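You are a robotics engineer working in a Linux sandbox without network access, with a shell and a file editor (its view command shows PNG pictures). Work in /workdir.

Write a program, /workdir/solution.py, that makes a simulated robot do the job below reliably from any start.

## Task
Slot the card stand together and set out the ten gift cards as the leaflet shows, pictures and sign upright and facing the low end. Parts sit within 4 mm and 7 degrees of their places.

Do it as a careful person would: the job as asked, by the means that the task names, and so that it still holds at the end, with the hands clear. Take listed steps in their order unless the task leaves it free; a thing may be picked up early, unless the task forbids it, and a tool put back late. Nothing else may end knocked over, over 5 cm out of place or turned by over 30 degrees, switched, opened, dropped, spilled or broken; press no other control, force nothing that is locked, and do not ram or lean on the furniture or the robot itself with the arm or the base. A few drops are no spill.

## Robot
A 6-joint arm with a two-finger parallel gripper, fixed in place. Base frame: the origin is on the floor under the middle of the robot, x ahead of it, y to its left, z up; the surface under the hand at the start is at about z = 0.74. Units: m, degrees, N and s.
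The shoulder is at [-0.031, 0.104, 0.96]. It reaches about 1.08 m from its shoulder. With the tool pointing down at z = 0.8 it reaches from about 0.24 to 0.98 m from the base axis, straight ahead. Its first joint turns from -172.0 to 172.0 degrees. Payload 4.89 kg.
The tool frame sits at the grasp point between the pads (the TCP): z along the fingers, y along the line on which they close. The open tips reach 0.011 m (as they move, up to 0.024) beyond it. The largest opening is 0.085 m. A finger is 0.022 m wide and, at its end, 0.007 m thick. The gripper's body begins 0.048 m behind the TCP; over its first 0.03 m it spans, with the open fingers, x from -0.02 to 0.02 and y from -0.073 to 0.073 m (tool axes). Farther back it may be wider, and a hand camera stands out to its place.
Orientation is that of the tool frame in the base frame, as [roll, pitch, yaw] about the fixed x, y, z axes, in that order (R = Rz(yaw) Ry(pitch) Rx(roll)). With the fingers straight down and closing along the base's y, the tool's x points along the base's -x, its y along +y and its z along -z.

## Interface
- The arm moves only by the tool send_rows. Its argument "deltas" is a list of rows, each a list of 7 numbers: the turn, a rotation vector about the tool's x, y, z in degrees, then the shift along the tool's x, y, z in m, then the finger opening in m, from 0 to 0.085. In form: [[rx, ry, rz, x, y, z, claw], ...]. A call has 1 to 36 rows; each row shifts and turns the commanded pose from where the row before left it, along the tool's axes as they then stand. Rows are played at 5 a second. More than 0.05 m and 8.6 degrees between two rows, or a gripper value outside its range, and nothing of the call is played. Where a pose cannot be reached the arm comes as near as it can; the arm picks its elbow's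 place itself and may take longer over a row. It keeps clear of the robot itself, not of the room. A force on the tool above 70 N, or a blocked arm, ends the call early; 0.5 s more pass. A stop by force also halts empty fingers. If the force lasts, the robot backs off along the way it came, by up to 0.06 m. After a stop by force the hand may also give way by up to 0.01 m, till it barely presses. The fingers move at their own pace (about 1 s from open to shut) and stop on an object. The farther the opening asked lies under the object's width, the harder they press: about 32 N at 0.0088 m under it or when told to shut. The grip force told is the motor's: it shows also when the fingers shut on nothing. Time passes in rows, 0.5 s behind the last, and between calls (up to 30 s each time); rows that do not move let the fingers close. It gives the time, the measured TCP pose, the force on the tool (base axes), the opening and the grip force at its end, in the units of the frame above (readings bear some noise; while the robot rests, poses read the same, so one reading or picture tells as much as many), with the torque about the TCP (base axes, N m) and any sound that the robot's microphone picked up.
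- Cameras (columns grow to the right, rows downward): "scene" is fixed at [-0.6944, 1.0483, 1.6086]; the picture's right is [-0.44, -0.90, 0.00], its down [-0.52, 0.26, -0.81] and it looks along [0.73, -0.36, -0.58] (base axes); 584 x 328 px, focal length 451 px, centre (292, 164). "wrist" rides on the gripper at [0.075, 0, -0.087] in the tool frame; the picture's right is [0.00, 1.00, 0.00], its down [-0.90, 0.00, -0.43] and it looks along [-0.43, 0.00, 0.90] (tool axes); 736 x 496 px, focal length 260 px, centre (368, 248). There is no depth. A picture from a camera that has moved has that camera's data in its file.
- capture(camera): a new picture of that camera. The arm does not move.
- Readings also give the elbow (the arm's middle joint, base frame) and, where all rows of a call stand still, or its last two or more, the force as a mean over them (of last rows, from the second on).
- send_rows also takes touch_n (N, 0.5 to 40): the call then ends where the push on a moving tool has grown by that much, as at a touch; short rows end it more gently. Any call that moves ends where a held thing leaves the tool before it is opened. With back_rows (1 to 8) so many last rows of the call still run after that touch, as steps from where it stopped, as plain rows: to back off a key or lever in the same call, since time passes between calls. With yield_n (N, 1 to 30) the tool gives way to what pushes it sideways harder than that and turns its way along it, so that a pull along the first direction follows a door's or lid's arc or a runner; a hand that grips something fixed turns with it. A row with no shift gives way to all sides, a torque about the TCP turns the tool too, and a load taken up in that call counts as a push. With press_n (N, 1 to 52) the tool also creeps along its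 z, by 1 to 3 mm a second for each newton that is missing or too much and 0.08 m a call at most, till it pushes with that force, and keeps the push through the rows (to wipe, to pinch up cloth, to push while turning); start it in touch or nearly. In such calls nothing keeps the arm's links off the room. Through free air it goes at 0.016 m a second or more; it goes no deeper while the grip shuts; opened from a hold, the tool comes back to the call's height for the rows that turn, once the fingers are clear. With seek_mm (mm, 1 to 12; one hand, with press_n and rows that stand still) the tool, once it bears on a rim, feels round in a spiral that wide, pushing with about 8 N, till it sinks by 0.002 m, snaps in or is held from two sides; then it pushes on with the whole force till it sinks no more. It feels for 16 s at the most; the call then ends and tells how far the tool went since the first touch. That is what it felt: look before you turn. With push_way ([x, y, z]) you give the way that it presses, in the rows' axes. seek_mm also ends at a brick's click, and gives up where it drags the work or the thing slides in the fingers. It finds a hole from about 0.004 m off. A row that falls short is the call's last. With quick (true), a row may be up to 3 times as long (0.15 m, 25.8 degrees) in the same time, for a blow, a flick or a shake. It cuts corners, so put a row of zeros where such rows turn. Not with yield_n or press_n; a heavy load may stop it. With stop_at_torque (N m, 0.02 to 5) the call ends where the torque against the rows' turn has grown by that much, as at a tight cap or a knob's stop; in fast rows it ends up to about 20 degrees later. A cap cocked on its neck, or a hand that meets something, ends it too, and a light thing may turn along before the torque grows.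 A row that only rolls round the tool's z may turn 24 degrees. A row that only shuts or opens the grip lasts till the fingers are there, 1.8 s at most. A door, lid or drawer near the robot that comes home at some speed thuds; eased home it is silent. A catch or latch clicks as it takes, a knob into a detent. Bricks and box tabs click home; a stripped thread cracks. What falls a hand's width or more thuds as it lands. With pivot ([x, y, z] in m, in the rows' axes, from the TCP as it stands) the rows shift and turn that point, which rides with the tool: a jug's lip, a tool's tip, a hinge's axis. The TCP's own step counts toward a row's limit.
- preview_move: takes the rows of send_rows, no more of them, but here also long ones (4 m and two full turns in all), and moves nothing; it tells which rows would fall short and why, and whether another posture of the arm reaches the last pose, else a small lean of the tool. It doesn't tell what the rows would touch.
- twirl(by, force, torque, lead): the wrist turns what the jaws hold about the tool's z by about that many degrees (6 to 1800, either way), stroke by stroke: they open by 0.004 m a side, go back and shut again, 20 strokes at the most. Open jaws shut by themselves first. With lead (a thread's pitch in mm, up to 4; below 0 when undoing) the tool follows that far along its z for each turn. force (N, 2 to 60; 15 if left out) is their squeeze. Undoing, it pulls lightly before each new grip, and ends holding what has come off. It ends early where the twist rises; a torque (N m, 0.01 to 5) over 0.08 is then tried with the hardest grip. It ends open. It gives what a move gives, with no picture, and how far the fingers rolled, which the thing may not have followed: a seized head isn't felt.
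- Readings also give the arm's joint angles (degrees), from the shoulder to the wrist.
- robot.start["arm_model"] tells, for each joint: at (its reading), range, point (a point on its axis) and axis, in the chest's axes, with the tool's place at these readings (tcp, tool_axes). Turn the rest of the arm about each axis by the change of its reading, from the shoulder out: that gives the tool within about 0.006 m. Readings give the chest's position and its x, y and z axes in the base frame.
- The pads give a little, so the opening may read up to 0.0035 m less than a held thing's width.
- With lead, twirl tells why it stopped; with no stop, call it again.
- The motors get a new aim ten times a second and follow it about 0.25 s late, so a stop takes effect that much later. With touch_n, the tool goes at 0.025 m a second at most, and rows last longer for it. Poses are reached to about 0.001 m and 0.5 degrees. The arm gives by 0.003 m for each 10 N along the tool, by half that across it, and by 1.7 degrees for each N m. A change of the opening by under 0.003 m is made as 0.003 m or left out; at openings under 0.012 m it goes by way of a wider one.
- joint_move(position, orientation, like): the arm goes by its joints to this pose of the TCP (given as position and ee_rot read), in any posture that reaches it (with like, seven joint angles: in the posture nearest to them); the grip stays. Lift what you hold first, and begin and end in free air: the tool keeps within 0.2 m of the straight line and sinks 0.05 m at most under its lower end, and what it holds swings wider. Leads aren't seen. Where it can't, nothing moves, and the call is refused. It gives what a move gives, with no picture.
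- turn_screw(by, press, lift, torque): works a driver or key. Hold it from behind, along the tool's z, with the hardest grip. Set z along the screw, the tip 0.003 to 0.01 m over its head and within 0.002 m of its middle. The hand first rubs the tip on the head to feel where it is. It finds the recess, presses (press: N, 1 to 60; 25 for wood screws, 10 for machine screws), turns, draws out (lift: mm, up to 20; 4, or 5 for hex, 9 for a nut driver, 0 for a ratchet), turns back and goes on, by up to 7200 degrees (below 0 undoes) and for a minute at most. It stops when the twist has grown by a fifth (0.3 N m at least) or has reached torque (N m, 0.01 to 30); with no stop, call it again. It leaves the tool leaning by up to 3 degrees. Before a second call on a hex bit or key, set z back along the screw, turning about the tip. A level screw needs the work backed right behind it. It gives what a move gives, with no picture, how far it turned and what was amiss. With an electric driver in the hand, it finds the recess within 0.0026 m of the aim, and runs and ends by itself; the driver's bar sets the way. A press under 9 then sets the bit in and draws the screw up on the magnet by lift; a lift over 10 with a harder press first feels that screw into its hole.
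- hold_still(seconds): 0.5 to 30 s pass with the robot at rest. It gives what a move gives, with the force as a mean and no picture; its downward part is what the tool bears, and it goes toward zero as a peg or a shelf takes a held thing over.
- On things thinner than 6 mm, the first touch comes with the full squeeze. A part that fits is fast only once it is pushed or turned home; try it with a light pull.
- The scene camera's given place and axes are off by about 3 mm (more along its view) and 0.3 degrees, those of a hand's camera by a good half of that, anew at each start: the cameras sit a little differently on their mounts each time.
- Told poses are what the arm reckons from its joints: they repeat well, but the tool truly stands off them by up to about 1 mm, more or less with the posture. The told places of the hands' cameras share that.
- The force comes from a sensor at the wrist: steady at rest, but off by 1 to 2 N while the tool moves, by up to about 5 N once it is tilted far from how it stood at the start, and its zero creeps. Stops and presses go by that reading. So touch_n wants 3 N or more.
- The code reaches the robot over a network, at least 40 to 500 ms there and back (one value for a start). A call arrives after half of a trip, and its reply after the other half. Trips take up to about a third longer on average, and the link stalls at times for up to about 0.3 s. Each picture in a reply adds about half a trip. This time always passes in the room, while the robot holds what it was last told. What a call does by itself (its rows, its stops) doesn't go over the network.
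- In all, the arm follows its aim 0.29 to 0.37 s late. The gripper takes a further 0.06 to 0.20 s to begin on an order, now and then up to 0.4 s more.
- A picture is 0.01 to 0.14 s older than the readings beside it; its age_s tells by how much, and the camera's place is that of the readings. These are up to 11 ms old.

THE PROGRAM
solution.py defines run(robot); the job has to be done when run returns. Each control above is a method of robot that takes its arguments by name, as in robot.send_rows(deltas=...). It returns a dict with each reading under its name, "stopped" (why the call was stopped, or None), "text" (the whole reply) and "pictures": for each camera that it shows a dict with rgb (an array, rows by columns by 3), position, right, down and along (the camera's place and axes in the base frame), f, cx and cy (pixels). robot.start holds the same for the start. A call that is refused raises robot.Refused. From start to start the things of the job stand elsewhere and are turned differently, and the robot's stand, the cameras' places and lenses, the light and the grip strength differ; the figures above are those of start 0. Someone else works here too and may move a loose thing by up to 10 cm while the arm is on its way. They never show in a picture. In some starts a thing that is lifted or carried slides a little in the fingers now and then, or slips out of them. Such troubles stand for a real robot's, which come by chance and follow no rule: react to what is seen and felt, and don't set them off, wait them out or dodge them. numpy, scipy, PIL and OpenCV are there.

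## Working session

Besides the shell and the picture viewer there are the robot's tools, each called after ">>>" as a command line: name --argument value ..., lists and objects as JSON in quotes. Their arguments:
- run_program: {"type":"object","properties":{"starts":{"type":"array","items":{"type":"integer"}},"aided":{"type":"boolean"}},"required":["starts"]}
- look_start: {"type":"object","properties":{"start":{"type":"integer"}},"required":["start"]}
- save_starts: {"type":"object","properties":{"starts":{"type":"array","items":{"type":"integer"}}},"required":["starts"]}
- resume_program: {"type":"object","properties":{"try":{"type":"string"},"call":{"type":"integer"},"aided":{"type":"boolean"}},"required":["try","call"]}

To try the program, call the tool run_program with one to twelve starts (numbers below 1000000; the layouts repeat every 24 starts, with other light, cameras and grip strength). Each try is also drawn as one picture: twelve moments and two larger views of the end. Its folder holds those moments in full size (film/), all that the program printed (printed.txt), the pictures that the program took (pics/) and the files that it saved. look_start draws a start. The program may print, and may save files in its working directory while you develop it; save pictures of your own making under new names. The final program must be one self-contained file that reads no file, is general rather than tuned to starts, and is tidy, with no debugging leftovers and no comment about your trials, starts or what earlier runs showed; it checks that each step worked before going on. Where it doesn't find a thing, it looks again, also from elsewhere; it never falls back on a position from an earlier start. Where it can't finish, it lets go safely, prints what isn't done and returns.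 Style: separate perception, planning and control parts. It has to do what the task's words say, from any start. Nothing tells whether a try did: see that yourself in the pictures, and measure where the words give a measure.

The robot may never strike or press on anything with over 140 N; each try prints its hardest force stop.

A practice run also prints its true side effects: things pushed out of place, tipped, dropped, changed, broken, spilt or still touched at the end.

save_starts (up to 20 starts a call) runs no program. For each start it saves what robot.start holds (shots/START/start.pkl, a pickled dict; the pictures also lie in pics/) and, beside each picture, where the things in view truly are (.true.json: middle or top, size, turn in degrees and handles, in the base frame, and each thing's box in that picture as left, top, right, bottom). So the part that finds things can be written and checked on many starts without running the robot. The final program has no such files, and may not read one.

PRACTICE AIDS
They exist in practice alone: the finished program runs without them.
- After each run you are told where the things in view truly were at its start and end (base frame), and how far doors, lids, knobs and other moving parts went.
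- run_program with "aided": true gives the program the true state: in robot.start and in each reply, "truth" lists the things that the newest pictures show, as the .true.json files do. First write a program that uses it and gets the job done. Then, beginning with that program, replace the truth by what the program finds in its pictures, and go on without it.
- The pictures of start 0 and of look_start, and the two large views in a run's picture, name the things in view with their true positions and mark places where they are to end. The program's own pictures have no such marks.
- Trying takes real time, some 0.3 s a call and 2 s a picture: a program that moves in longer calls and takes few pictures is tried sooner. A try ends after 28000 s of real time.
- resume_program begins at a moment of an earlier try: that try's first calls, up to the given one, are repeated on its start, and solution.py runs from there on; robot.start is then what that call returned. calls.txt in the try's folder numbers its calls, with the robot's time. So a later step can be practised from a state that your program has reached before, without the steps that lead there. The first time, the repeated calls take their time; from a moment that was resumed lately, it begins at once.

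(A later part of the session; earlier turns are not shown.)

```bash
cd /workdir && sed -n 331,622p src/m3_perception.py
```

```text
    wood = np.where(seen, is_wood(image / view.white), 0.3).astype(np.float32)
    x, y = np.meshgrid(np.arange(-156, 157, cell), np.arange(-27, 28, cell))
    inside = (np.abs(x) < RAIL_LENGTH / 2) & (np.abs(y) < RAIL_WIDTH / 2)
    template = np.where(inside, 1 / inside.sum(), -1 / (~inside).sum()).astype(np.float32)
    score, angle = match_turned(wood, template, (156 / cell, 27 / cell), np.arange(0, 180, 2))
    found, moves, shape = [], grid_of_moves(y=(9, 1), rz=(2.5, 0.5)), RAILS["three slot rail"]
    while score.max() > 0.25 and len(found) < 8:
        row, column = np.unravel_index(score.argmax(), score.shape)
        guess = level @ shift(x_range[0] + column * cell, y_range[0] + row * cell) @ turn(Z, angle[row, column])
        run = turn(Z, angle[row, column])[:2, 0] * RAIL_LENGTH / 2 / cell
        cv2.line(score, *(np.round((column, row) + sign * run).astype(int).tolist() for sign in (-1, 1)), 0.0, 12)
        found.append(read_rail(view, search_shape(view, shape, guess, moves, solids), names, solids))
    rails = {}
    found.sort(key=lambda entry: entry[0])
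    for agreement, name, pose in found:
        if agreement > 0.8:
            fit = fit_shape([view], RAILS[name], pose, (3, 2, 0.3, 0.2, 0.05, 1), solids, reaches=(3, 2, 2))
            if fit.support > 0.65:
                rails[name] = fit.pose
    return rails


def board_white(views, board, solids):
    """The colour of white for the hand's camera, from that of the bare board."""
    points = apply(board, BOARD.tiles[(BOARD.normals[:, 2] > 0)])
    colours = [view.shades(points[view.shows(points, solids)]) * view.white for view in views]
    return np.median(np.concatenate(colours), axis=0) / BOARD_COLOUR


def hues_at(view, points, solids):
    """The colour bits at those of the points that a view shows."""
    column, row = np.round(view.project(points[view.shows(points, solids)])[0] / 2).astype(int).T
    return view.hues[row, column]


def name_cards(view, holders, solids):
    """The colour of the card in each holder, and the share of its border that shows it, at the least."""
    border = CARD.tiles[CARD.plain & (CARD.tiles[:, 1] < -0.9) & (CARD.tiles[:, 2] > 50)]
    shares = np.zeros((len(holders), len(CARD_COLOURS)))
    for lean in (-6, -4, -2, 0, 3, 6):
        cards = [Solid(holder @ turn(X, lean), CARD.boxes, ANY) for holder in holders]
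        for i, card in enumerate(cards):
            hues = hues_at(view, apply(card.pose, border), [*solids, *cards])
            found = [(hues == bits_of([colour])).sum() / max(len(hues), 6) for colour in CARD_COLOURS]
            shares[i] = np.maximum(shares[i], found)
    rows, columns = linear_sum_assignment(-shares)
    return [CARD_COLOURS[i] for i in columns], shares[rows, columns].min()


class Evidence:
    """What pictures say for and against a thing of certain colours, the main one first, being at a place.

    A pixel speaks for it if it has such a colour and the known solids don't account for that; it
    speaks against it if it shows just what the known solids would show without the thing.
    """

    def __init__(self, views, colours, solids):
        self.layers = []
        for view in views:
            depths, expected = view.render(solids)
            for axis in (0, 1):
                expected = np.bitwise_or.reduce([np.roll(expected, step, axis) for step in (-1, 0, 1)])
            main, own, explained = (view.hues & bits > 0 for bits in (bits_of(colours[:1]), bits_of(colours), expected))
            blobs = cv2.blur((own & ~explained).astype(np.float32), (3, 3)) > 0.5
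            values = np.where(explained, np.select([main, own], [0.15, -0.3], -1.0), own & blobs)
            self.layers.append((view, np.pad(depths, 1), np.pad(values, 1)))

    def at(self, points):
        """For each view: its camera's place, the evidence at the points, and whether they are in sight."""
        for view, depths, values in self.layers:
            pixels, depth = view.project(points)
            cells = np.clip(pixels / 2 + 1.5, 0, np.array(values.shape[::-1]) - 1).astype(int)
            seen = (depth > 20) & (depth < depths[cells[..., 1], cells[..., 0]] + 1.0)
            yield view.camera[:3, 3], values[cells[..., 1], cells[..., 0]] * seen, seen

    def weigh(self, shape, poses):
        """The evidence for the shape at each pose, and the area that it is drawn from."""
        rotations = np.swapaxes(poses[:, :3, :3], 1, 2)
        points, normals = shape.tiles @ rotations + poses[:, None, :3, 3], shape.normals @ rotations
        total, area = 0.0, 0.0
        for eye, value, seen in self.at(points):
            rays = eye - points
            size = np.maximum((normals * rays).sum(-1), 0) / np.linalg.norm(rays, axis=-1)
            total += (size * np.where(shape.plain, value, np.maximum(value, 0))).sum(1)
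            area += (size * seen * np.where(shape.plain, 1.0, 0.5)).sum(1)
        return total, area

    def share(self, shape, pose):
        """The evidence for the shape at one pose, from -1 to about 1."""
        total, area = self.weigh(shape, pose[None])
        return total[0] / max(area[0], 200.0)


def measure(view, shape, colours, guess, spread, wobbles, solids, reaches):
    """The fit of a shape that stands at about the guess, give or take one of the wobbles; and the evidence for it."""
    evidence, starts = Evidence([view], colours, solids), np.array([guess @ wobble for wobble in wobbles])
    weights = evidence.weigh(shape, starts)[0]
    merits = weights / max(np.abs(weights).max(), 200.0) + 2 * edge_contrast(view, shape, guess, wobbles, solids)
    found = []
    for start in starts[np.argsort(-merits)[:6]]:
        fit = fit_shape([view], shape, start, spread, solids, reaches)
        strain = np.linalg.norm(difference(start, fit.pose) / spread) + np.linalg.norm(difference(guess, start)[:3]) / 1.5
        share = evidence.share(shape, fit.pose)
        found.append((fit.share + share - 0.04 * strain, fit, share))
    return max(found, key=lambda entry: entry[0])[1:]


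def is_missing(views, shape, colours, pose, solids, name=''):
    """Whether views that have the place in plain sight speak against a shape being at this pose."""
    if sum(view.shows(apply(pose, shape.tiles), solids).mean() for view in views) < 0.8:
        return False
    fit = fit_shape(views, shape, pose, (1.0, 1.0, 0.7, 2.0, 0.5, 0.5), solids, (3, 2, 2))
    note('      audit', name, 'edges %.2f evidence %.2f' % (fit.share, Evidence(views, colours, solids).share(shape, fit.pose)), difference(pose, fit.pose))
    return fit.share < min(0.7, 0.45 - Evidence(views, colours, solids).share(shape, fit.pose))


class Outlines:
    """How near to an edge in the pictures, of the right direction, the edges of a shape lie.

    Those edges in the pictures that the known solids account for are left out.
    """

    DIRECTIONS = 8

    def __init__(self, evidence, shape):
        self.shape, self.layers = shape, []
        lengths = np.linalg.norm(shape.end - shape.start, axis=1)
        counts = np.ceil(lengths / (0.03 * lengths.max() + 6)).astype(int)
        self.edge = np.repeat(np.arange(len(counts)), counts)
        shares = np.concatenate([(np.arange(n) + 0.5) / n for n in counts])
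        self.points = shape.start[self.edge] + (shape.end - shape.start)[self.edge] * shares[:, None]
        self.normals, self.lengths = np.cross(shape.end - shape.start, shape.inward), (lengths / counts)[self.edge]
        for view, depths, _ in evidence.layers:
            image = cv2.GaussianBlur(np.log(view.rgb + np.float32(25)), (0, 0), 1.0)
            slopes = np.stack([cv2.Sobel(image, cv2.CV_32F, i, 1 - i) for i in (1, 0)])
            slope_x, slope_y = np.take_along_axis(slopes, np.square(slopes).sum(0).argmax(-1)[None, ..., None], -1)[..., 0]
            edges = cv2.Canny((slope_x * 1000).astype(np.int16), (slope_y * 1000).astype(np.int16), 110, 220, L2gradient=True)
            depths = depths[1:-1, 1:-1]
            creases = np.abs(cv2.Laplacian(1 / depths, cv2.CV_64F)) * np.minimum(depths, 1e4) * view.focal > 0.3
            edges[cv2.resize(creases.astype(np.uint8), edges.shape[::-1]) > 0] = 0
            direction = np.arctan2(slope_x, -slope_y) / np.pi * self.DIRECTIONS
            distances = [cv2.distanceTransform(((edges == 0) | (np.abs(
                (direction - k + self.DIRECTIONS / 2) % self.DIRECTIONS - self.DIRECTIONS / 2) > 0.8)).astype(np.uint8), cv2.DIST_L2, 3)
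                for k in range(self.DIRECTIONS)]
            self.layers.append((view, depths, np.array(distances)))

    def weigh(self, poses, reach):
        """For each pose, the length of the edges that are within reach pixels of a picture's, less some for the others."""
        rotations, positions = np.swapaxes(poses[:, :3, :3], 1, 2), poses[:, None, :3, 3]
        points, starts, ends = (p @ rotations + positions for p in (self.points, self.shape.start, self.shape.end))
        total = 0.0
        for view, depths, distances in self.layers:
            pixels, depth = view.project(points)
            run = view.project(ends)[0] - view.project(starts)[0]
            direction = np.round(np.arctan2(run[..., 1], run[..., 0]) / np.pi * self.DIRECTIONS).astype(int) % self.DIRECTIONS
            facing = ((self.normals @ rotations) * (view.camera[:3, 3] - starts)).sum(-1) > 0
            column, row = np.moveaxis(np.clip(np.round(pixels), 0, 2 * view.centre - 1).astype(int), -1, 0)
            seen = (np.abs(pixels - view.centre) < view.centre).all(-1) & (depth > 20) & (depth < depths[row // 2, column // 2] + 3)
            near = np.maximum(1 - distances[direction[:, self.edge], row, column] / reach, 0)
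            total += ((near - 0.25) * (seen & facing[:, self.edge])) @ self.lengths
        return total


def hunt(evidence, outlines, shape, kit, place, count=6):
    """The likeliest poses of a shape that may lie any way up near a place in the kit's frame."""
    random = np.random.default_rng(0)
    ticks = np.arange(-240, 241, 8.0)
    cells = np.stack(np.meshgrid(place[0] + ticks, place[1] + ticks, np.arange(TABLE_Z + 2, 200, 6.0)), -1).reshape(-1, 3)
    cells = apply(kit, cells[is_over_table(cells)])
    votes = sum(value for _, value, _ in evidence.at(cells))
    cells = cells[np.argsort(-votes - random.random(len(votes)) * 0.5)[:600]]
    radii = np.sqrt(np.square(shape.tiles - shape.middle).mean(0))
    levers = np.sqrt(np.square(radii).sum() - np.square(radii))

    def poses_of(rotations, middles):
        poses = np.tile(np.eye(4), (len(middles), 1, 1))
        poses[:, :3, :3], poses[:, :3, 3] = rotations, middles - rotations @ shape.middle
        return poses

    def merits(rotations, middles, step):
        poses = poses_of(rotations, middles)
        return evidence.weigh(shape, poses)[0] + EDGE_WORTH * outlines.weigh(poses, 2 + 1.5 * step)

    def distinct(rotations, middles, scores, apart):
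        """The poses that are unlike all better ones, the best first."""
        order = np.argsort(-scores)[:600]
        marks = np.c_[middles, ((rotations * radii) @ np.swapaxes(rotations, 1, 2)).reshape(-1, 9)][order]
        return order[~np.tril(np.linalg.norm(marks[:, None] - marks, axis=2) < apart, -1).any(1)]

    seeds = 3000
    angles = random.uniform(-180, 180, (seeds, 3))
    angles[::2, :2] = random.integers(4, size=(seeds // 2, 2)) * 90
    rotations = Rotation.from_euler("xyz", angles, degrees=True).as_matrix()
    offsets = shape.middle - shape.tiles[random.integers(len(shape.tiles), size=seeds)]
    middles = cells[random.integers(len(cells), size=seeds)] + (rotations @ offsets[..., None])[..., 0] * 0.7
    scores = merits(rotations, middles, 8.0)
    for most, tries, step in ((200, 2, 8.0), (80, 4, 5.0), (30, 10, 2.5), (12, 24, 1.0)):
        order = distinct(rotations, middles, scores, 2 + step)[:most]
        rotations, middles, kept = rotations[order], middles[order], len(order)
        scores = merits(rotations, middles, step)
        for _ in range(18):
            moves = random.normal(size=(kept, tries, 6)) * (random.random((kept, tries, 6)) < 0.4) * step
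            spins = Rotation.from_rotvec(moves[..., 3:].reshape(-1, 3) / levers).as_matrix()
            turned = rotations[:, None] @ spins.reshape(kept, tries, 3, 3)
            moved = middles[:, None] + (rotations[:, None] @ moves[..., :3, None])[..., 0]
            tried = merits(turned.reshape(-1, 3, 3), moved.reshape(-1, 3), step).reshape(kept, tries)
            better = np.flatnonzero(tried.max(1) > scores)
            best = tried.argmax(1)[better]
            rotations[better], middles[better] = turned[better, best], moved[better, best]
            scores[better] = tried[better, best]
    return poses_of(rotations, middles)[distinct(rotations, middles, scores, 2.0)[:count]]


def plausibility(shape, pose, solids, kit):
    """From 1 down to 0 as a shape floats, or sinks into the tray, or sinks deeper than a slot into other things."""
    gaps = [Blocks(some).gaps(shape.blocks, pose, reach=20.0).min()
            for some in ([solid for solid in solids if solid.colours], [Solid(kit, GROUND, ())])]
    slot = SLOT_DEPTH if shape.thickness < 10 else NOTCH_DEPTH
    excess = max(gaps[0] - 2, -gaps[0] - slot - 1, -gaps[1] - 1.5, 0)
    return is_over_table(apply(inverse(kit) @ pose, shape.middle)) / (1 + (excess / 3) ** 2)


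def find_loose(views, shape, colours, solids, kit, place, guesses):
    """The fit of a shape that stands at one of the guesses or lies any way up near a place, and the evidence for it."""
    evidence, best = Evidence(views, colours, solids), (-np.inf, None, 0.0)
    outlines, guesses = Outlines(evidence, shape), np.array(guesses)
    merits = evidence.weigh(shape, guesses)[0] + EDGE_WORTH * outlines.weigh(guesses, 3.0)
    starts = [(pose, (1.5, 1, 1, 2, 1, 1), (3, 2, 2)) for pose in guesses[np.argsort(-merits)[:4]]]
    starts += [(pose, (6, 6, 6, 8, 8, 8), reaches) for pose in hunt(evidence, outlines, shape, kit, place)
               for reaches in ((7, 5, 3, 2), (3, 2, 2))]
    for pose, spread, reaches in starts:
        fit = fit_shape(views, shape, pose, spread, solids, reaches, pivot=shape.middle)
        total = evidence.weigh(shape, fit.pose[None])[0][0] + EDGE_WORTH * outlines.weigh(fit.pose[None], 2.5)[0]
        likely = plausibility(shape, fit.pose, solids, kit)
        if total * fit.share ** 3 * likely > best[0]:
            best = total * fit.share ** 3 * likely, fit, evidence.share(shape, fit.pose) * likely
    return best[1:]


def face_of(views, shape, pose, solids):
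    """The print on a plate's front, from the view that shows the most of it; NaN where it doesn't."""
    (left, front, bottom), (right, _, top) = shape.boxes[0]
    x, z = np.meshgrid(np.arange(left + 5, right - 4.9), np.arange(bottom + 10, top - 9.9))
    points = apply(pose, np.stack([x, np.full_like(x, front), z], -1))
    best = (0.15, np.full((*x.shape, 3), np.nan))
    for view in views:
        ray = view.camera[:3, 3] - points.mean((0, 1))
        seen = view.shows(points.reshape(-1, 3), solids).reshape(*x.shape, 1) * np.ones(3)
        merit = seen.mean() * -pose[:3, 1] @ ray / np.linalg.norm(ray)
        if merit > best[0]:
            shades = np.log(view.shades(points) + 0.1) * seen
            fine, coarse = (cv2.GaussianBlur(shades, (0, 0), blur) / (cv2.GaussianBlur(seen, (0, 0), blur) + 1e-9)
                            for blur in (1.2, 5.0))
            best = merit, np.where(seen > 0, fine - coarse, np.nan)
    return best[1]


def likeness(face, known):
    """The correlation of two prints at their best small offset, lessened if the first is faint; None if little was seen."""
    scores = []
    for offset in itertools.product((-2, -1, 0, 1, 2), repeat=2):
        moved = np.roll(face, offset, (0, 1))
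        both = ~np.isnan(moved + known).any(-1)
        if both.mean() > 0.3:
            first, second = moved[both], known[both]
            scores.append((first * second).mean() / (max(first.std(), 0.4 * second.std()) * second.std()))
    return max(scores, default=None)


def orient(views, shape, pose, known, solids):
    """The pose of a printed plate turned so that it agrees with its known print; and whether that was seen."""
    poses = [pose @ flip for flip in shape.flips()]
    scores = [likeness(face_of(views, shape, flipped, solids), known) for flipped in poses]
    note('      orient', scores)
    best = max(range(4), key=lambda i: 0.4 if scores[i] is None else scores[i])
    return poses[best], scores[best] is not None and scores[best] > 0.4


def identify_rail(views, shapes, pose, solids):
    """Which of the shapes, the first if in doubt, a rail with its outline at this pose has; and its pose.

    That is rolled so that the slots are where they are seen, or else underneath.
    """
    rolls = [pose @ BLANK_RAIL.turned(X, angle) for angle in (0, 90, 180, 270)]
    rolls = [fit_shape(views, BLANK_RAIL, roll, (4, 3, 3, 8, 1, 1), solids, (3, 2, 2), pivot=BLANK_RAIL.middle).pose
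             for roll in rolls]
    fits = [(index, fit_shape(views, shape, roll, (3, 1, 1, 2, 0.5, 0.5), solids, (3, 2, 2), pivot=shape.middle))
            for index, shape in enumerate(shapes) for roll in rolls]
    note('      identify', [(i, f.count, round(f.share, 2)) for i, f in fits])
    index, fit = max(fits, key=lambda entry: entry[1].count * (entry[1].share - 0.65) + 4 * (entry[0] == 0))
    return (index, fit.pose) if fit.share > 0.65 else (0, min(rolls, key=lambda roll: roll[2, 2]))
```

```bash
cd /workdir && sed -n 1,340p src/m4_planning.py
```

```text
# ======================================================================================
# Planning: reach and paths
# ======================================================================================

HOVER = 35.0        # how far the fingers come in along their length
MARGINS = (1.5, 0.3)    # that the hand keeps from all else, if it can and at the least
STEEPEST = 76.0     # the hand's largest angle from the vertical
RISE = np.outer([6, 12, 20, 30, 42, 56, 72, 90, 110, 130, 150], Z)


class Setback(Exception):
    """A step did not go as planned."""


class Dropped(Setback):
    """The part in the hand has slipped out."""


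class Kinematics:
    """The arm's joints, from the model that the robot tells at the start."""

    LINK_RADIUS = 58.0

    def __init__(self, start):
        model, chest = start["arm_model"], np.array(start["chest position"]) * 1000
        used = [i for i, axis in enumerate(model["axis"]) if np.any(axis)]
        self.at, self.range = np.array(model["at"])[used], np.array(model["range"])[used]
        self.axes = [np.array(model["axis"][i]) / np.linalg.norm(model["axis"][i]) for i in used]
        self.points = np.array(model["point"])[used] * 1000 + chest
        axes = Rotation.from_euler("xyz", start["ee_rot"], degrees=True).as_matrix()
        self.tool = pose_of(axes, np.array(model["tcp"]) * 1000 + chest)

    def azimuth(self, tool):
        """About what the first joint reads at this pose of the tool."""
        x, y, _ = apply(tool, (0, 0, -240)) - self.points[0]
        return np.degrees(np.arctan2(y, x)) - 10

    def rough_roll(self, tool):
        return wrap(self.azimuth(tool) + 180 - heading(tool @ FINGERS_DOWN))

    def roll(self, tool):
        """What the last joint reads at this pose of the tool; exactly so where it is near its end."""
        rough = self.rough_roll(tool)
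        posture = self.posture(tool) if abs(rough) > 140 else None
        return rough if posture is None else posture[0][5]

    def posture(self, target):
        """The joints' angles and places with the tool at the target and the elbow up, or None."""
        angles = np.array([self.azimuth(target), 30, 80, 110, 90, self.rough_roll(target)])
        for _ in range(25):
            pose, axes, points = np.eye(4), [], []
            for axis, point, angle in zip(self.axes, self.points, angles - self.at):
                axes.append(pose[:3, :3] @ axis)
                points.append(apply(pose, point))
                pose = pose @ shift(*point) @ turn(axis, angle) @ shift(*-point)
            pose = pose @ self.tool
            lever = 300.0
            spin = Rotation.from_matrix(target[:3, :3] @ pose[:3, :3].T).as_rotvec()
            error = np.r_[target[:3, 3] - pose[:3, 3], spin * lever]
            if np.linalg.norm(error) < 0.5:
                return np.r_[angles[:5], wrap(angles[5])], np.array(points)
            jacobian = np.hstack([np.cross(axes, pose[:3, 3] - np.array(points)), np.array(axes) * lever]).T
            step = np.degrees(np.linalg.solve(jacobian.T @ jacobian + 100 * np.eye(6), jacobian.T @ error))
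            angles = angles + step * min(1.0, 20 / np.abs(step).max())
        return None

    def line(self, start, end, step, angle):
        """Poses along a straight line; the hand leans over directly, and rolls the way round that its joint allows."""
        axis = np.cross(start[:3, 2], end[:3, 2])
        lean = np.degrees(np.arctan2(np.linalg.norm(axis), start[:3, 2] @ end[:3, 2]))
        axis /= np.linalg.norm(axis) + 1e-12
        allowed = self.roll(end) - self.roll(start) - wrap(self.azimuth(end) - self.azimuth(start))
        roll = allowed + wrap(heading(inverse(start) @ turn(axis, -lean) @ end) - allowed)
        travel = end[:3, 3] - start[:3, 3]
        count = max(1, int(np.ceil(max(np.linalg.norm(travel) / step, np.hypot(lean, roll) / angle) - 1e-6)))
        return [pose_of((turn(axis, lean * s) @ start @ turn(Z, roll * s))[:3, :3], start[:3, 3] + travel * s)
                for s in np.arange(1, count + 1) / count]


class Room:
    """The known things around the robot, and what they leave free for the arm and the hand."""

    CELL, EXTENT, HEADROOM = 4.0, 900.0, 12.0

    def __init__(self, kinematics, kit, solids, suspected):
        self.kinematics, self.kit, self.into_kit = kinematics, kit, inverse(kit)
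        self.solids, self.suspected = solids, suspected     # paths also avoid where lost parts may be
        self.blocks = Blocks(solids)

    def fits(self, tools, opening, margin):
        """Whether the hand is clear of all else, for each of its poses."""
        return self.blocks.gaps(hand_blocks(opening), tools).min(1) > margin

    def reaches(self, tool, bend=19.0):
        """Whether the arm gets there with a bent elbow, no joint near its end and its links clear."""
        posture = self.kinematics.posture(tool)
        if posture is None:
            return False
        (angles, joints), limits, radius = posture, self.kinematics.range, self.kinematics.LINK_RADIUS
        links = np.concatenate([np.linspace(a, b, 4) for a, b in zip(joints[2:], joints[3:])])
        return (angles[2] > bend and 22 < angles[4] < 158
                and np.all(angles > limits[:, 0] + 8) and np.all(angles < limits[:, 1] - 8)
                and apply(self.into_kit, links)[:, 0].max() < WALL_X - radius
                and self.blocks.distances(links).min() > radius + 8)

    def works_at(self, tool):
        """Whether the arm gets there, and from there well up."""
        return self.reaches(tool) and self.reaches(raised(tool, 100), bend=11)

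    def leads_to(self, tool, opening, margin):
        """Whether the hand is clear on its way from above, and in along its fingers."""
        inward = [tool @ shift(z=-HOVER * share) for share in (0, 0.2, 0.5, 1)]
        return self.fits([*inward, *shifted(inward[-1], RISE[1::2])], opening, margin).all()

    def admits(self, shape, poses, start):
        """For each pose, whether the shape gets no deeper into anything than a touch, or than it is at the start."""
        gaps = self.blocks.gaps(shape.blocks, [start, *poses])
        return (gaps[1:] > np.minimum(gaps[0], 0) - 1.0).all(1)

    def takes(self, shape, pose, margin):
        """Whether the shape can be lowered to just over the pose, with a margin all round."""
        return self.blocks.gaps(shape.blocks, shifted(raised(pose, margin), RISE)).min() > margin

    def way_out(self, shape, pose, grasp):
        """A shift that takes a held part to where it can rise freely, or None."""
        tool = pose @ grasp.tool

        def free(shifts):
            return self.admits(shape, shifted(pose, shifts), pose) & self.fits(shifted(tool, shifts), grasp.width, -0.3)

        along = [axis for axis in (*pose[:3, [2, 0]].T, *-pose[:3, [2, 0]].T) if axis[2] > -0.05]
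        level = [(self.kit @ turn(Z, angle))[:3, 0] + 0.1 * Z for angle in range(0, 360, 45)]
        for direction in (pose[:3, 2] if slant(pose[:3, 2]) < 9 else Z, Z, -tool[:3, 2], *along, *level):
            shifts = np.outer(np.arange(6, 110, 6), direction)
            for way in shifts[np.logical_and.accumulate(free(shifts))][2::3]:
                if free(way + RISE).all():
                    return way
        return None

    def cells(self, points):
        return np.clip((points[:, :2] + self.EXTENT) / self.CELL, 0, 2 * self.EXTENT / self.CELL - 1).astype(np.int32)

    def skyline(self):
        """The height of the tallest thing near each place."""
        heights = np.full((int(2 * self.EXTENT / self.CELL),) * 2, TABLE_Z, np.float32)
        blocks = [block for pose, boxes, _ in [*self.solids, *self.suspected]
                  for block in apply(self.into_kit @ pose, corners_of(boxes))]
        for corners in sorted(blocks, key=lambda c: c[:, 2].max()):
            cv2.fillConvexPoly(heights, cv2.convexHull(self.cells(corners)), float(corners[:, 2].max()))
        return cv2.dilate(heights, np.ones((5, 5)))

    def lift(self, tool, points):
        """How far the tool must rise for the points that ride on it to be clear."""
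        points = apply(self.into_kit @ tool, points)
        column, row = self.cells(points).T
        return max(0.0, (self.skyline[row, column] + self.HEADROOM - points[:, 2]).max())

    def route(self, stops, points):
        """A way from over the first stop to over the last that stays low, but clears everything."""
        line = [stops[0], *(pose for a, b in zip(stops, stops[1:]) for pose in self.kinematics.line(a, b, 10.0, 2.5))]
        levels, index = np.array([pose[2, 3] for pose in line]), np.arange(len(line))
        lifts = np.array([self.lift(pose, points) for pose in line])
        apart = np.abs(index[:, None] - index)
        needed = np.where(lifts > 0, levels + lifts, -np.inf) - 8.0 * np.maximum(apart - 2, 0)
        return [raised(pose, max(0.0, lift)) for pose, lift in zip(line, needed.max(1) - levels)]

    def viewpoints(self, place):
        """Poses of the hand from which its camera sees a place in the kit's frame from all sides."""
        for facing in (-90, 180, 90, 0, -135, -45, 135, 45):
            tools = (hand_pose(self.kit, *place, facing, tilt) @ shift(30, 0, -distance)
                     for distance in (150, 185, 220, 260) for tilt in (-20, -8))
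            yield from itertools.islice((tool for tool in tools if self.lift(tool, hand_points(85.0)) == 0
                                         and self.reaches(tool, bend=14)), 1)


Grasp = collections.namedtuple("Grasp", "tool width")       # the tool's pose in a part's frame


def grasp_at(x, z, width, facing=0.0, lean=0.0, frame=np.eye(4)):
    """The grasp with the finger tips at (x, z) of a frame on the part, closing along its y.

    facing 0 puts the camera toward +x, 180 toward -x; lean tips the hand toward +x.
    """
    return Grasp(frame @ shift(x, 0, z) @ turn(Y, lean) @ turn(Z, facing) @ FINGERS_DOWN @ shift(z=-tip_reach(width)), width)


def hand_pose(frame, x, y, z, facing=-90.0, tilt=0.0):
    """The hand over a place; a tilt above zero turns the fingers toward the camera's side."""
    return frame @ shift(x, y, z) @ turn(Z, facing) @ FINGERS_DOWN @ turn(Y, tilt)


# ======================================================================================
# Planning: how each kind of part is handled
# ======================================================================================

def spiral(pitch_x, pitch_y, count, stretch=1.0):
    """Offsets around a place, the nearest first; they spread that much farther along x."""
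    cells = sorted(itertools.product(range(-8, 9), repeat=2), key=lambda c: np.hypot(c[0] / stretch, c[1]))
    return [(i * pitch_x, j * pitch_y) for i, j in cells[:count]]


class Part:
    """A piece of the kit.  Its origin lies where it is set in."""

    colours = WOOD              # by which it is known, the main one first
    printed = False             # whether its front and its top are told by a print
    certain = 0.76              # the merit of a sighting that ends a search
    turns = (0,)                # turns about z after which it looks the same
    play = (0.7, 0.5, 0.3, 1.0, 0.3, 0.4)       # how freely it stands in a slot
    wobbles, reaches = [np.eye(4)], (3, 2, 2)
    aside = 80.0                # how far beside the grasp it is looked at, so that its face shows
    gaps = (12.0, 9.0, 5.0, 3.0)    # room left beside it for each finger, the most first
    release = 4.0               # how far each finger backs off to let go
    sag = 20.0                  # how much lower it may hang after a slide in the fingers
    rim = holder_rim = TAB_DEPTH    # height over its seat, and over a holder, at which it begins to go in
    tilt = 0.0                  # it goes in with its top leaning toward the low end by this much
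    setback = 0.0               # and first comes down this far behind its seat
    press, squaring = 4.0, 4.0  # newtons with which it is pushed home, and flat onto the rim
    home = 1.5                  # it can't be blocked at less than this over its seat
    offsets = spiral(0.8, 0.7, 33, 2.5)         # where to try when it does not go in
    holders = ()                # where on the tray it can be stood
    stands = ()                 # the turns about y at which it stands on an edge
    rests = ()                  # where it can be laid down, as x, y, z and the turn about z

    def __init__(self, name, shape, pose, bearers=(), place=None):
        self.name, self.shape, self.pose, self.bearers, self.place = name, shape, pose, bearers, place
        self.outline, self.face = shape, None       # by which it is found, and its print as first seen
        self.done, self.oriented, self.tries, self.failures = False, True, 0, []
        self.last_seen, self.suspected = None, []   # once lost: where to look, and poses that it may have

    def solid(self):
        return Solid(self.pose, self.shape.boxes, self.colours)

    def obstacle(self):
        return self.solid()

    def distance(self, shape, pose):
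        """How far a shape at a pose is from it, seen from above."""
        own, other = apply(self.pose, self.shape.skin[::3]), apply(pose, shape.skin[::3])
        return np.linalg.norm(own[:, None, :2] - other[:, :2], axis=2).min()

    def seat(self):
        bearer = self.bearers[0].pose
        return shift(*apply(bearer, self.place[:3, 3])) @ turn(Z, heading(bearer @ self.place))

    def entering(self, seat, x=0.0, y=0.0, z=0.0):
        """Its pose on the way in, at an offset from the seat."""
        return seat @ shift(x, y, z) @ turn(X, self.tilt)

    def misplacement(self, seat):
        return min((difference(seat, self.pose @ turn(Z, angle)) for angle in self.turns),
                   key=lambda error: np.linalg.norm(error[3:]))

    def sits_in(self, seat):
        return self.pose is not None and np.all(np.abs(self.misplacement(seat)) < self.tolerance)

    def pinches(self):
        """Grasps by which it can be taken off a bare top."""
        return []

    def resting(self, attitude):
        """Its pose on a rest at the origin, from its attitude in an upright hand; None if that doesn't do."""
        points = apply(attitude, self.shape.skin)
        return shift(*-apply(attitude, self.shape.middle)[:2], -points[:, 2].min()) @ attitude


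class Side(Part):
    colours, aside, sag, press, squaring = ("brown", "wood", "orange"), 60.0, 22.0, 8.0, 14.0
    tolerance = (2.5, 2.5, 1.8, 4.0, 1.2, 2.0)
    holders, stands, rests = SIDE_HOLDERS, (0, 90), ON_SIDE_HOLDERS

    def grasps(self):
        return [grasp_at(10, 36, PLATE, facing) for facing in (180, 0)]

    def pinches(self):
        height = STEPS[1][1] - NOTCH_DEPTH + TAB_DEPTH
        return flat_pinches(shift(z=height / 2 - TAB_DEPTH), height, [0.0])


class Rail(Part):
    """It goes in tilted: its front edge finds the steps' notches, and the hand clears the rail above."""

    colours, turns, play, reaches = ("wood", "brown"), (0, 180), (2.0, 2.0, 1.5, 0.5, 0.6, 1.0), (5, 3, 2, 2)
    wobbles = [shift(z=1.5 * abs(tip) / 7 + 2.3 * abs(end)) @ turn(Y, 1.3 * end)
               @ shift(z=RAIL_NOTCH - RAIL_HEIGHT) @ turn(X, tip) @ shift(z=RAIL_HEIGHT - RAIL_NOTCH)
               for tip in (0, 7, -7, 14, -14) for end in (0, 1, -1)]
    aside, gaps, release = 0.0, (7.0, 4.0, 2.0, 1.2), 2.5
    rim, tilt, setback = NOTCH_DEPTH + RAIL_NOTCH, 8.0, 2.2
    offsets = (0.0, -0.7, 0.7, -1.4, 1.4, -0.35, 0.35, -1.05, 1.05, -2.1, 2.1, -2.8, 2.8, 0.0, -0.7, 0.7)
    tolerance = (3.0, 2.8, 1.9, 3.0, 0.65, 1.0)
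    rests = ((0, -164.5, 0, 0), *ON_MAT)
    HOLDS = (0, 20, -20, 40, -40, 60, -60, 80, -80)

    def __init__(self, *details):
        super().__init__(*details)
        self.outline = BLANK_RAIL

    def seat(self):
        return self.bearers[0].pose @ self.place

    def entering(self, seat, x=0.0, y=0.0, z=0.0):
        ceiling = RAIL_NOTCH - RAIL_HEIGHT
        rise = RAIL_WIDTH / 2 * np.sin(np.radians(self.tilt))
        return seat @ shift(x, y, z + ceiling + rise) @ turn(X, self.tilt) @ shift(z=-ceiling)

    def grasps(self):
        return [grasp_at(x, -depth, RAIL_WIDTH, facing) for x in self.HOLDS
                for depth in (12, 9, 7, 5.5) for facing in (0, 180)]

    def pinches(self):
        sections = (RAIL_WIDTH, RAIL_HEIGHT), (RAIL_HEIGHT, RAIL_WIDTH)
        return [grasp_at(x, height / 2 - depth, width, facing, lean, shift(*self.shape.middle) @ turn(X, 90 * roll))
                for lean in (0, 25, -25) for x in self.HOLDS for depth in (13, 9, 6.5) for facing in (0, 180)
                for roll, (width, height) in enumerate(sections * 2)]

    def resting(self, attitude):
        """Level; and if it isn't upright, leaning so that it rolls a quarter turn toward that."""
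        attitude = turn(Y, np.degrees(np.arctan(attitude[2, 0] / attitude[0, 0]))) @ attitude
        if attitude[2, 2] > 0.5:
            return super().resting(attitude)
        if attitude[1, 2] > -0.5:
            return shift(y=5.0) @ super().resting(turn(X, 50 if attitude[2, 2] > -0.5 else 58) @ attitude)
        return None


class Card(Part):
    printed, certain, wobbles, gaps = True, 1.1, grid_of_moves(rx=(7, 0.7)), (14.0, 9.0, 6.0, 4.0)
    rim, holder_rim, tilt, home = SLOT_DEPTH, HOLDER_DEPTH, -1.7, 6.5
    offsets = spiral(1.2, 1.5, 25, 3.0)
    tolerance = (2.8, 2.8, 2.8, 6.9, 2.5, 3.0)
    holders, stands = CARD_HOLDERS, (0, 90, -90, 180)

    def __init__(self, colour, *details):
        super().__init__(f"{colour} card", CARD, None, *details)
        self.colours = {"black": ("black", "white"), "white": ("white", "pink")}.get(colour, (colour,))

    def solid(self):
        return Solid(self.pose, self.shape.boxes, self.colours + PRINT)
```

```bash
cd /workdir && sed -n 341,673p src/m4_planning.py; cat src/m5_control.py
```

```text
    def obstacle(self):
        """A touch merely tips a card upright in its seat."""
        return self.solid()._replace(pose=upright(self.pose)) if self.done else self.solid()

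    def grasps(self):
        return [grasp_at(0, CARD_HEIGHT - depth, CARD_THICKNESS, facing, lean) for lean in (0, 5, 9, 13, 18, 25, 35, 45)
                for facing in (0, 180) for depth in (22, 18, 15, 12, 10)]


class Topper(Part):
    colours, turns = ("pink", "wood", "brown"), (0, 180)
    play, wobbles = (0.5, 0.5, 0.3, 1.0, 1.0, 3.0), grid_of_moves(rx=(5, 1), ry=(5, 1))
    rim, holder_rim, home, offsets = SOCKET_DEPTH, SOCKET_DEPTH, 8.0, spiral(0.7, 0.7, 45)
    tolerance = (2.0, 2.0, 2.8, 6.5, 6.5, 6.9)
    holders, rests = TOPPER_HOLDERS, ON_MAT

    def grasps(self):
        """By the wings; or, when it lies, by the stem."""
        wings = [grasp_at(0, z, PLATE, facing, lean) for lean, z in ((0, 65), (15, 68), (25, 70)) for facing in (0, 180)]
        return wings + [grasp_at(side * lift, z, STEM, facing, side * lean, turn(Z, angle))
                        for lean, lift in ((45, 4.8), (55, 3.3), (38, 5.6)) for z in (34, 26)
                        for angle in (90, 0) for side in (1, -1) for facing in (0, 180)]

    def pinches(self):
        """By the stem; or across the wings."""
        holds = [(z, STEM, angle) for z in (36, 24, 12, 5) for angle in (0, 90, 180, 270)]
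        holds += [(82, WINGSPAN, angle) for angle in (90, 270)]
        return [grasp_at(z, depth, width, facing, lean, turn(Z, angle) @ turn(Y, -90))
                for lean, depth in ((0, -2.0), (20, 1.6), (-20, 1.6), (38, 4.6), (-38, 4.6))
                for z, width, angle in holds for facing in (0, 180)]


class Sign(Part):
    """It is held by one end with the hand leaning outward, clear of the cards behind its slot."""

    colours, printed, aside = ("brown", "white", "wood", "orange"), True, 125.0
    play = (1.2, 0.5, 0.3, 1.0, 0.15, 0.2)
    wobbles = [shift(z=abs(rise) / 2) @ turn(Y, np.degrees(rise / SIGN_LENGTH)) @ lean
               for rise in (0, SIGN_DEPTH, -SIGN_DEPTH) for lean in grid_of_moves(rx=(9, 1.5))]
    release, sag, rim, holder_rim, tilt = 3.0, 30.0, SIGN_DEPTH, HOLDER_DEPTH, 3.0
    press, squaring, home = 6.0, 8.0, 2.5
    tolerance = (2.8, 2.5, 2.2, 6.9, 1.3, 1.1)
    holders, stands, rests = (SIGN_HOLDER,), (0, 90, -90, 180), ON_CARD_HOLDERS + ON_SIDE_HOLDERS

    def __init__(self, *details):
        super().__init__(*details)
        self.outline = BLANK_SIGN

    def grasps(self):
        return [grasp_at(end * x, z, PLATE, facing if end > 0 else 180 - facing, end * lean)
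                for x, z, lean in ((66, 20, 55), (70, 24, 50), (74, 24, 55)) for end in (1, -1) for facing in (180, 0)]

    def pinches(self):
        return flat_pinches(shift(z=SIGN_HEIGHT / 2), SIGN_HEIGHT, [0.0, 30.0, -30.0, 55.0, -55.0])


def flat_pinches(middle, width, places):
    """Grasps across a wooden plate that lies on either face."""
    return [grasp_at(x, 1.0 - PLATE / 2, width, facing, 0.0, middle @ turn(X, angle))
            for x in places for angle in (90, -90) for facing in (0, 180)]


# How to take a part: its pose, the tool's pose and opening as the fingers get round it, the grasp that results,
# and the shifts that swing it into line with the fingers (loosely: before they close) and, last, take it free.
Pick = collections.namedtuple("Pick", "start tool opening grasp way loosely", defaults=((), False))


def is_new(part, tool):
    """Whether this pose of the hand is unlike those with which it has failed to get the part."""
    return all(np.linalg.norm(difference(failed, tool)) > 16 for failed in part.failures)


def plan_pick(room, part, start, grasp, margin):
    """The pick by this grasp, if it is in reach and clear of all else."""
    tool = start @ grasp.tool
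    if slant(-tool[:3, 2]) < STEEPEST and is_new(part, tool) and room.fits(tool, grasp.width, 0.2):
        for opening in (min(grasp.width + 2 * gap, 85.0) for gap in part.gaps):
            if room.leads_to(tool, opening, margin):
                way = room.way_out(part.shape, start, grasp) if room.works_at(tool) else None
                return None if way is None else Pick(start, tool, opening, grasp, [way])
    return None


def can_release(room, part, tool, grasp, margin):
    return (slant(-tool[:3, 2]) < STEEPEST and room.fits(shifted(tool, [0 * Z, *RISE[:5]]), grasp.width, margin).all()
            and room.leads_to(tool, grasp.width + 2 * part.release, margin) and room.works_at(tool))


def plan_transfer(room, part, start, seat, margin):
    """The first pick after which the part can be set into the seat."""
    for grasp in part.grasps():
        if can_release(room, part, part.entering(seat, y=part.setback / 2) @ grasp.tool, grasp, margin):
            for angle in part.turns:
                pick = plan_pick(room, part, start @ turn(Z, angle), grasp, margin)
                if pick:
                    return pick
    return None


def plan_move(room, part, start, stopovers):
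    """The pick that takes the part to its seat, or to a stopover where the grasp can be changed; and that stopover."""
    for margin in MARGINS:
        pick = plan_transfer(room, part, start, part.seat(), margin)
        if pick:
            return pick, None
        for stopover in stopovers:
            pick = plan_transfer(room, part, start, stopover, margin)
            if pick and plan_transfer(room, part, stopover, part.seat(), margin + 1):
                return pick, stopover
    return None


# ======================================================================================
# Planning: getting hold of a part that has fallen
# ======================================================================================

# Where on the tray a plate can be stood on its edge between loose fingers.
STANDING_PLACES = ((250, -60, MAT_Z), (230, 20, MAT_Z), (0, 0, 0), (0, -124, MAT_Z), (-88, -124, MAT_Z),
                   (190, -130, MAT_Z), (-164, -120, MAT_Z))
LOOSE = 12.0        # the opening in which it stands then

# How the fingers can get round a plate's edge: their angle to the plate, their depth, and their gap to it.
BITES = ((0, 26, 7), (0, 15, 4), (0, 10, 2.5), (15, 18, 4), (15, 11, 2.5), (30, 14, 3), (30, 9, 2),
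         (38, 11, 2.5), (38, 7.5, 1.5), (46, 10, 2.5), (46, 6.5, 1.5), (54, 6, 1.5), (0, 6, 2.5), (15, 6, 2))

# A plate on its edge: its pose, and the grasps through which the loose fingers swing.
Stand = collections.namedtuple("Stand", "pose swing")


def lean_of(grasp):
    """From which direction in a plate's plane the hand comes: 0 from its top, 90 from its +x."""
    return np.degrees(np.arctan2(-grasp.tool[0, 2], -grasp.tool[2, 2]))


def facing_of(grasp):
    return 0 if grasp.tool[1, 1] < 0 else 180


def deep_grasp(shape, lean, facing):
    """A plate's grasp from a direction, as near its middle as the fingers are long."""
    x, _, z = apply(turn(Y, -lean), shape.skin - shape.middle).T
    tips = shape.middle + turn(Y, lean)[:3, 2] * max(0.0, z[np.abs(x) < 30].max() - 42)
    return grasp_at(tips[0], tips[2], shape.thickness, facing, lean)


def plan_stand(room, part, angle, grasp, lean, near):
    """Where, near a pose, to stand the held plate, turned by angle about its y, and swing the hand on to the lean."""
    shape, first = part.shape, lean_of(grasp)
    swing = [deep_grasp(shape, step, facing_of(grasp)) for step in np.linspace(first, first + wrap(lean - first), 7)]
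    turned = turn(Y, angle) @ shift(*-shape.middle)
    turned = raised(turned, -apply(turned, shape.skin)[:, 2].min())
    places = sorted(STANDING_PLACES, key=lambda place: np.linalg.norm(apply(room.kit, place) - near[:3, 3]))
    for place, yaw in itertools.product(places, (0, 180, 90, -90)):
        pose = room.kit @ shift(*place) @ turn(Z, yaw) @ turned
        tools = [pose @ step.tool for step in (grasp, *swing[::3])]
        if (room.takes(shape, pose, 7.0) and room.fits([raised(tool, up) for tool in tools for up in (0, 30)], LOOSE, 5).all()
                and all(room.works_at(tool) and abs(room.kinematics.roll(tool)) < 150 for tool in tools)):
            return Stand(pose, swing)
    return None


def plan_righting(room, part, grasp, holders):
    """The stands by which a held plate is turned upright, a quarter turn at a time, and the holder that then takes it."""
    last = deep_grasp(part.shape, 0.0, facing_of(grasp))
    holder = next((holder for holder in holders if can_release(room, part, part.entering(holder) @ last.tool, last, 2.0)), None)

    def stands_from(held, left):
        for angle in sorted(part.stands, key=abs):
            if abs(wrap(lean_of(held) + angle)) < 61 and abs(angle) <= left:
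                onward = [0.0] if angle == 0 else [-angle + way * step for step in (45, 35, 55) for way in (1, -1)
                                                   if abs(wrap(angle - way * 90)) < abs(angle)]
                for lean in onward:
                    stand = plan_stand(room, part, angle, held, lean, holder)
                    rest = [] if angle == 0 else stand and stands_from(stand.swing[-1], abs(angle) - 90)
                    if stand and rest is not None:
                        return [stand, *rest]
        return None

    stands = stands_from(grasp, 180) if holder is not None else None
    return stands and (stands, holder)


@functools.lru_cache(maxsize=None)
def edge_picks(shape):
    """Picks of a plate by its faces at any edge, in its own frame, the surest first.

    Where there is little room beside the plate, the hand comes at an angle to it: one finger gets
    behind the edge, and the plate then swings into line.
    """
    low, high = shape.skin.min(0), shape.skin.max(0)
    grid = np.array(list(itertools.product(np.arange(low[0] + 0.5, high[0]), [0.0], np.arange(low[2] + 0.5, high[2]))))
    grid, picks = grid[shape.blocks.distances(grid).min(1) == 0], []
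    for lean in range(-180, 180, 45):
        x, _, z = apply(turn(Y, -lean), grid).T
        for across in np.arange(-12, 13) * 7.0 + x[z.argmax()] * (lean % 90 > 0):
            band = np.abs(x - across) < 11
            edge = z[band].max(initial=-np.inf) + 0.5
            for angle, depth, gap in BITES:
                area = (band & (z > edge - depth)).sum()
                if area > max(6 * depth, 70) and (angle <= 30 or shape is CARD):
                    span = depth * np.tan(np.radians(angle))
                    opening = round(span + shape.thickness / np.cos(np.radians(angle)) + 2 * gap, 1)
                    rim = turn(Y, lean) @ shift(across, 0, edge)
                    merit = np.sqrt(area) - angle / 8 - abs(lean) / 60 - abs(across - x.mean()) / 25
                    for face, facing in itertools.product((1, -1) if angle else (1,), (0, 180)):
                        tipped = rim @ turn(X, -face * angle) @ shift(y=face * span / 2)
                        grasp = grasp_at(0, -depth - span / 4, shape.thickness, facing, 0, rim)
                        picks.append((merit, Pick(np.eye(4), grasp_at(0, -depth, opening, facing, 0, tipped).tool, opening, grasp)))
    return [pick for _, pick in sorted(picks, key=lambda entry: -entry[0])]


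def plan_swing(room, part, pick):
    """The pick with the way by which the plate swings into line, about its far edge or nearer, and comes free."""
    shape, aligned = part.shape, pick.start @ pick.grasp.tool
    angle, pinch = difference(aligned, pick.tool)[3], apply(aligned, (0, 0, tip_reach(shape.thickness) - 4))
    extent = ((apply(pick.start, shape.skin) - pinch) @ aligned[:3, 2]).max()
    for share in (1.0, 0.5, 0.0) if abs(angle) > 1 else (0.0,):
        pivot = pinch + aligned[:3, 2] * extent * share
        swings = [shift(*pivot) @ turn(aligned[:3, 0], angle * step / 3) @ shift(*-pivot) for step in (1, 2, 3)]
        arc = [apply(swing, pinch) - pinch for swing in swings]
        if (room.admits(shape, [swing @ pick.start for swing in swings], pick.start).all()
                and room.fits(shifted(pick.tool, arc), pick.opening, 0.2).all()
                and room.fits(shifted(pick.tool, [0 * Z, *arc]), shape.thickness, 0.2).all()):
            way = room.way_out(shape, shift(*arc[-1]) @ pick.tool @ inverse(pick.grasp.tool), pick.grasp)
            flat_card = shape is CARD and abs(pick.start[2, 1]) > 0.6
            return None if way is None else pick._replace(way=[*arc[:3 * (share > 0)], arc[-1] + way], loosely=not flat_card)
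    return None


def picks_by_an_edge(room, part, pose, margin):
    """Those picks by an edge that are open to the hand with the plate at this pose."""
    picks = edge_picks(part.shape)
    tools, openings = pose @ np.array([pick.tool for pick in picks]), np.array([pick.opening for pick in picks])
    open_to_hand = -tools[:, 2, 2] > np.cos(np.radians(STEEPEST))
    for opening in np.unique(openings[open_to_hand]):
        some = open_to_hand & (openings == opening)
        open_to_hand[some] = room.fits(tools[some], opening, margin)
    body, tried = Room(room.kinematics, room.kit, [Solid(pose, part.shape.boxes, ())], []), collections.Counter()
    for index in np.flatnonzero(open_to_hand):
        pick, attitude = picks[index]._replace(start=pose, tool=tools[index]), tools[index, :3, :3].round(2).tobytes()
        if (tried[attitude] < 3 and is_new(part, pick.tool) and room.leads_to(pick.tool, pick.opening, margin)
                and body.leads_to(pick.tool, pick.opening, 0.3)):
            tried[attitude] += 1
            pick = room.works_at(pick.tool) and plan_swing(room, part, pick)
            if pick:
                yield pick


def plan_retrieval(room, part, pose, holders, margin):
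    """How to take a fallen plate by an edge and stand it in a holder: the pick, the stands and the holder."""
    tried = set()
    for pick in picks_by_an_edge(room, part, pose, margin) if part.stands else ():
        side = round(lean_of(pick.grasp)), facing_of(pick.grasp)
        righting = side not in tried and plan_righting(room, part, pick.grasp, holders)
        tried.add(side)
        if righting:
            return pick, *righting
    return None


def plan_rest(room, part, grasp, holders, away_from=None):
    """A pose in which a pinched part can be laid down and then taken properly, or None."""
    for x, y, z, yaw in part.rests:
        for half_turn in (0, 180):
            pose = part.resting(turn(Z, half_turn) @ FINGERS_DOWN @ inverse(grasp.tool))
            if pose is not None:
                pose = room.kit @ shift(x, y, z) @ turn(Z, yaw) @ pose
                if (room.takes(part.shape, pose, 4.0) and can_release(room, part, pose @ grasp.tool, grasp, 0.3)
                        and (away_from is None or away_from.distance(part.shape, pose) > 50)
                        and (not part.stands or plan_retrieval(room, part, pose, holders, 0.3))):
                    return pose
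    return None


def plan_laying(room, part, holders, margin, away_from=None):
    """How to pinch a fallen part and lay it where it can be taken properly: the pick, and its pose there."""
    picks = (plan_pick(room, part, part.pose, grasp, margin) for grasp in part.pinches())
    for pick in itertools.islice(filter(None, picks), 6):
        pose = plan_rest(room, part, pick.grasp, holders, away_from)
        if pose is not None:
            return pick, pose
    return None


FINGERTIPS = 12.0       # the opening with which a plate is dragged
CLEARING = np.array([250.0, -200.0, MAT_Z])     # open mat at its front edge, once the rails are in the stand


def come_to_rest(room, shape, pose):
    """The pose that a lying plate takes on what is under it; None if it would have to climb, tip or fall."""
    points, middle = apply(pose, shape.skin), apply(pose, shape.middle)
    drops, levers = room.blocks.drops(points), np.c_[np.ones(len(points)), (points - middle)[:, :2]]
    best = linprog([1, 0, 0], A_ub=-levers, b_ub=drops, bounds=[(-9, 9), (-0.3, 0.3), (-0.3, 0.3)]).x
    if best is None or drops.min() < -2.5 or np.any(np.abs(best) > (3.5, 0.09, 0.09)):
        return None
    rise, slope_x, slope_y = best
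    return shift(*middle) @ twist([0, 0, rise, *np.degrees([slope_y, -slope_x]), 0]) @ shift(*-middle) @ pose


def slides(room, part):
    """The straight runs along which a lying plate can slide, each as its poses; they end well short of a fall."""
    for angle in np.arange(0, 360, 22.5):
        step, run = shift(*(room.kit @ turn(Z, angle))[:3, 0] * 5.0), [part.pose]
        while len(run) < 70 and (pose := come_to_rest(room, part.shape, step @ run[-1])) is not None:
            if not room.admits(part.shape, [raised(pose, 1.5)], part.pose)[0]:
                break
            run.append(pose)
        yield run[:-2]


def presses(part):
    """Poses of the hand, in a lying plate's frame, with the finger tips on its upper face."""
    shape, up = part.shape, np.sign(part.pose[2, 1])
    face = shift(*shape.middle) @ shift(y=up * shape.thickness / 2) @ turn(X, -90 * up)
    return [face @ shift(x, y) @ turn(Z, yaw) @ grasp_at(0, 11 * np.sin(np.radians(abs(lean))), FINGERTIPS, 0, lean).tool
            for x, y in ((0, 0), (14, 0), (-14, 0), (0, 14), (0, -14)) for lean in (0, 20, -20) for yaw in range(0, 360, 45)]


def plan_drags(room, part, margin):
    """The ways to drag a lying plate, each as its pose at the end and the hand's poses, the shortest first."""
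    if abs(part.pose[2, 1]) < 0.75:
        return []
    holds = [hold for hold in presses(part) if is_new(part, part.pose @ hold)
             and room.leads_to(part.pose @ hold, FINGERTIPS, margin) and room.works_at(part.pose @ hold)]
    drags = []
    for run in slides(room, part) if holds else ():
        if len(run) > 2:
            lengths = [np.logical_and.accumulate(room.fits(run @ hold, FINGERTIPS, margin)).sum() for hold in holds]
            tools = run @ holds[np.argmax(lengths)]
            drags += [(run[end], tools[:end + 1]) for end in range(max(lengths) - 1, 1, -4)
                      if room.leads_to(tools[end], FINGERTIPS, margin) and room.reaches(tools[end])]
    return sorted(drags, key=lambda drag: len(drag[1]))

# ======================================================================================
# Control
# ======================================================================================

class Arm:
    """Absolute moves, the grip, forces and pictures, on top of the robot's relative rows."""

    def __init__(self, robot):
        self.robot, self.kinematics = robot, Kinematics(robot.start)
        self.take_readings(robot.start)
        self.aim, self.claw = self.pose.copy(), min(self.opening, 85.0)
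        self.holding = None         # the width of what is in the fingers
        self.mount_error, self.mounts, self.white = np.eye(4), [], None

    def take_readings(self, reply):
        axes = Rotation.from_euler("xyz", reply["ee_rot"], degrees=True).as_matrix()
        self.pose = pose_of(axes, np.array(reply["position"]) * 1000)
        self.force, self.opening = np.array(reply["wrist_force"], float), reply["grip_width"] * 1000

    def play(self, poses, rest=0, **options):
        """Sends poses as rows, then rests for so many rows; returns why the arm stopped, if it did."""
        poses, stopped = [*poses, *[None] * rest], None
        while poses and not stopped:
            rows, aims = [], [self.aim]
            for pose in poses[:36]:
                step = np.zeros(6) if pose is None else difference(aims[-1], pose)
                step = np.r_[step[:3].round(1), step[3:].round(2)]
                aims.append(aims[-1] @ twist(step))
                rows.append([*step[3:].tolist(), *(step[:3] / 1000).round(4).tolist(), round(self.claw / 1000, 4)])
            try:
                reply = self.robot.send_rows(deltas=rows, **options)
            except self.robot.Refused as refusal:
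                raise Setback(f"a move was refused: {refusal}") from refusal
            self.take_readings(reply)
            poses, stopped = poses[36:], reply["stopped"]
            self.aim = self.aim_after(stopped, aims) if stopped else aims[-1]
            if self.holding and (self.opening < 0.4 * self.holding or "left the tool" in (stopped or "")):
                self.holding = None
                raise Dropped("it slipped out of the fingers")
        return stopped

    def aim_after(self, stopped, aims):
        """The commanded pose after a stop: on the line of the last row that moved, or else the measured one."""
        row = re.search(r"row (\d+)", stopped)
        if row and "row's line" in stopped:
            for start, end in reversed(list(zip(aims, aims[1:int(row[1]) + 1]))):
                run = difference(start, end)
                if run[:3] @ run[:3] > 0.005:
                    share = difference(start, self.pose)[:3] @ run[:3] / (run[:3] @ run[:3])
                    return start @ twist(np.r_[run[:3] * share, run[3:] * np.clip(share, 0, 1)])
        return self.pose.copy()

    def path(self, *targets, step=40.0, angle=8.0):
        """Straight lines through the targets, with a pause at each corner."""
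        poses, start = [], self.aim
        for target in targets:
            poses += [start] * bool(poses) + self.kinematics.line(start, target, step, angle)
            start = target
        return poses

    def follow(self, poses, rest=2):
        """A move through free air; the aim is kept in step with where the tool really went."""
        stopped = self.play(poses, rest)
        if stopped:
            raise Setback(f"the arm was stopped: {stopped}")
        error = difference(self.aim, self.pose)
        astray = np.linalg.norm(error[:3]) > 1.5 or np.linalg.norm(error[3:]) > 0.8
        note('      ASTRAY', error) if astray else None
        self.aim = self.aim @ twist(error * (1.0 if astray else 0.15))

    def move(self, *targets, step=40.0, angle=8.0, rest=2):
        self.follow(self.path(*targets, step=step, angle=angle), rest)

    def sweep(self, route, goal):
        """Rises to the route, follows it, and comes down to the goal."""
        fine = [pose for a, b in zip(route, route[1:]) for pose in self.kinematics.line(a, b, 14.0, 2.6)]
        rise = self.kinematics.line(self.aim, route[0], 30.0, 8.0)
        descent = self.kinematics.line(route[-1], goal, 25.0, 8.0)
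        self.follow([*rise, None, *fine[2::3], route[-1], None, *descent])

    def feel(self, *targets, limit, step=2.0):
        """A slow move that ends where it meets limit newtons; returns whether it did."""
        return self.play(self.path(*targets, step=step, angle=step), rest=2, touch_n=limit) is not None

    def wipe(self, poses, force):
        """Follows poses with the finger tips kept pressed onto what is under them."""
        self.play(poses, press_n=float(force))
        self.aim = self.pose.copy()

    def grip(self, opening):
        self.claw, self.holding = float(opening), None
        self.play([], rest=1)

    def view_of(self, picture):
        view = View(picture, opening=self.opening, white=self.white)
        self.mounts.append(twist_of(inverse(self.pose) @ view.camera))
        view.tool = view.camera @ inverse(twist(np.mean(self.mounts, axis=0)))
        view.camera = view.camera @ self.mount_error
        return view

    def look(self):
        return self.view_of(self.robot.capture(camera="wrist")["pictures"]["wrist"])

    def look_from_afar(self):
        return View(self.robot.capture(camera="scene")["pictures"]["scene"])
```

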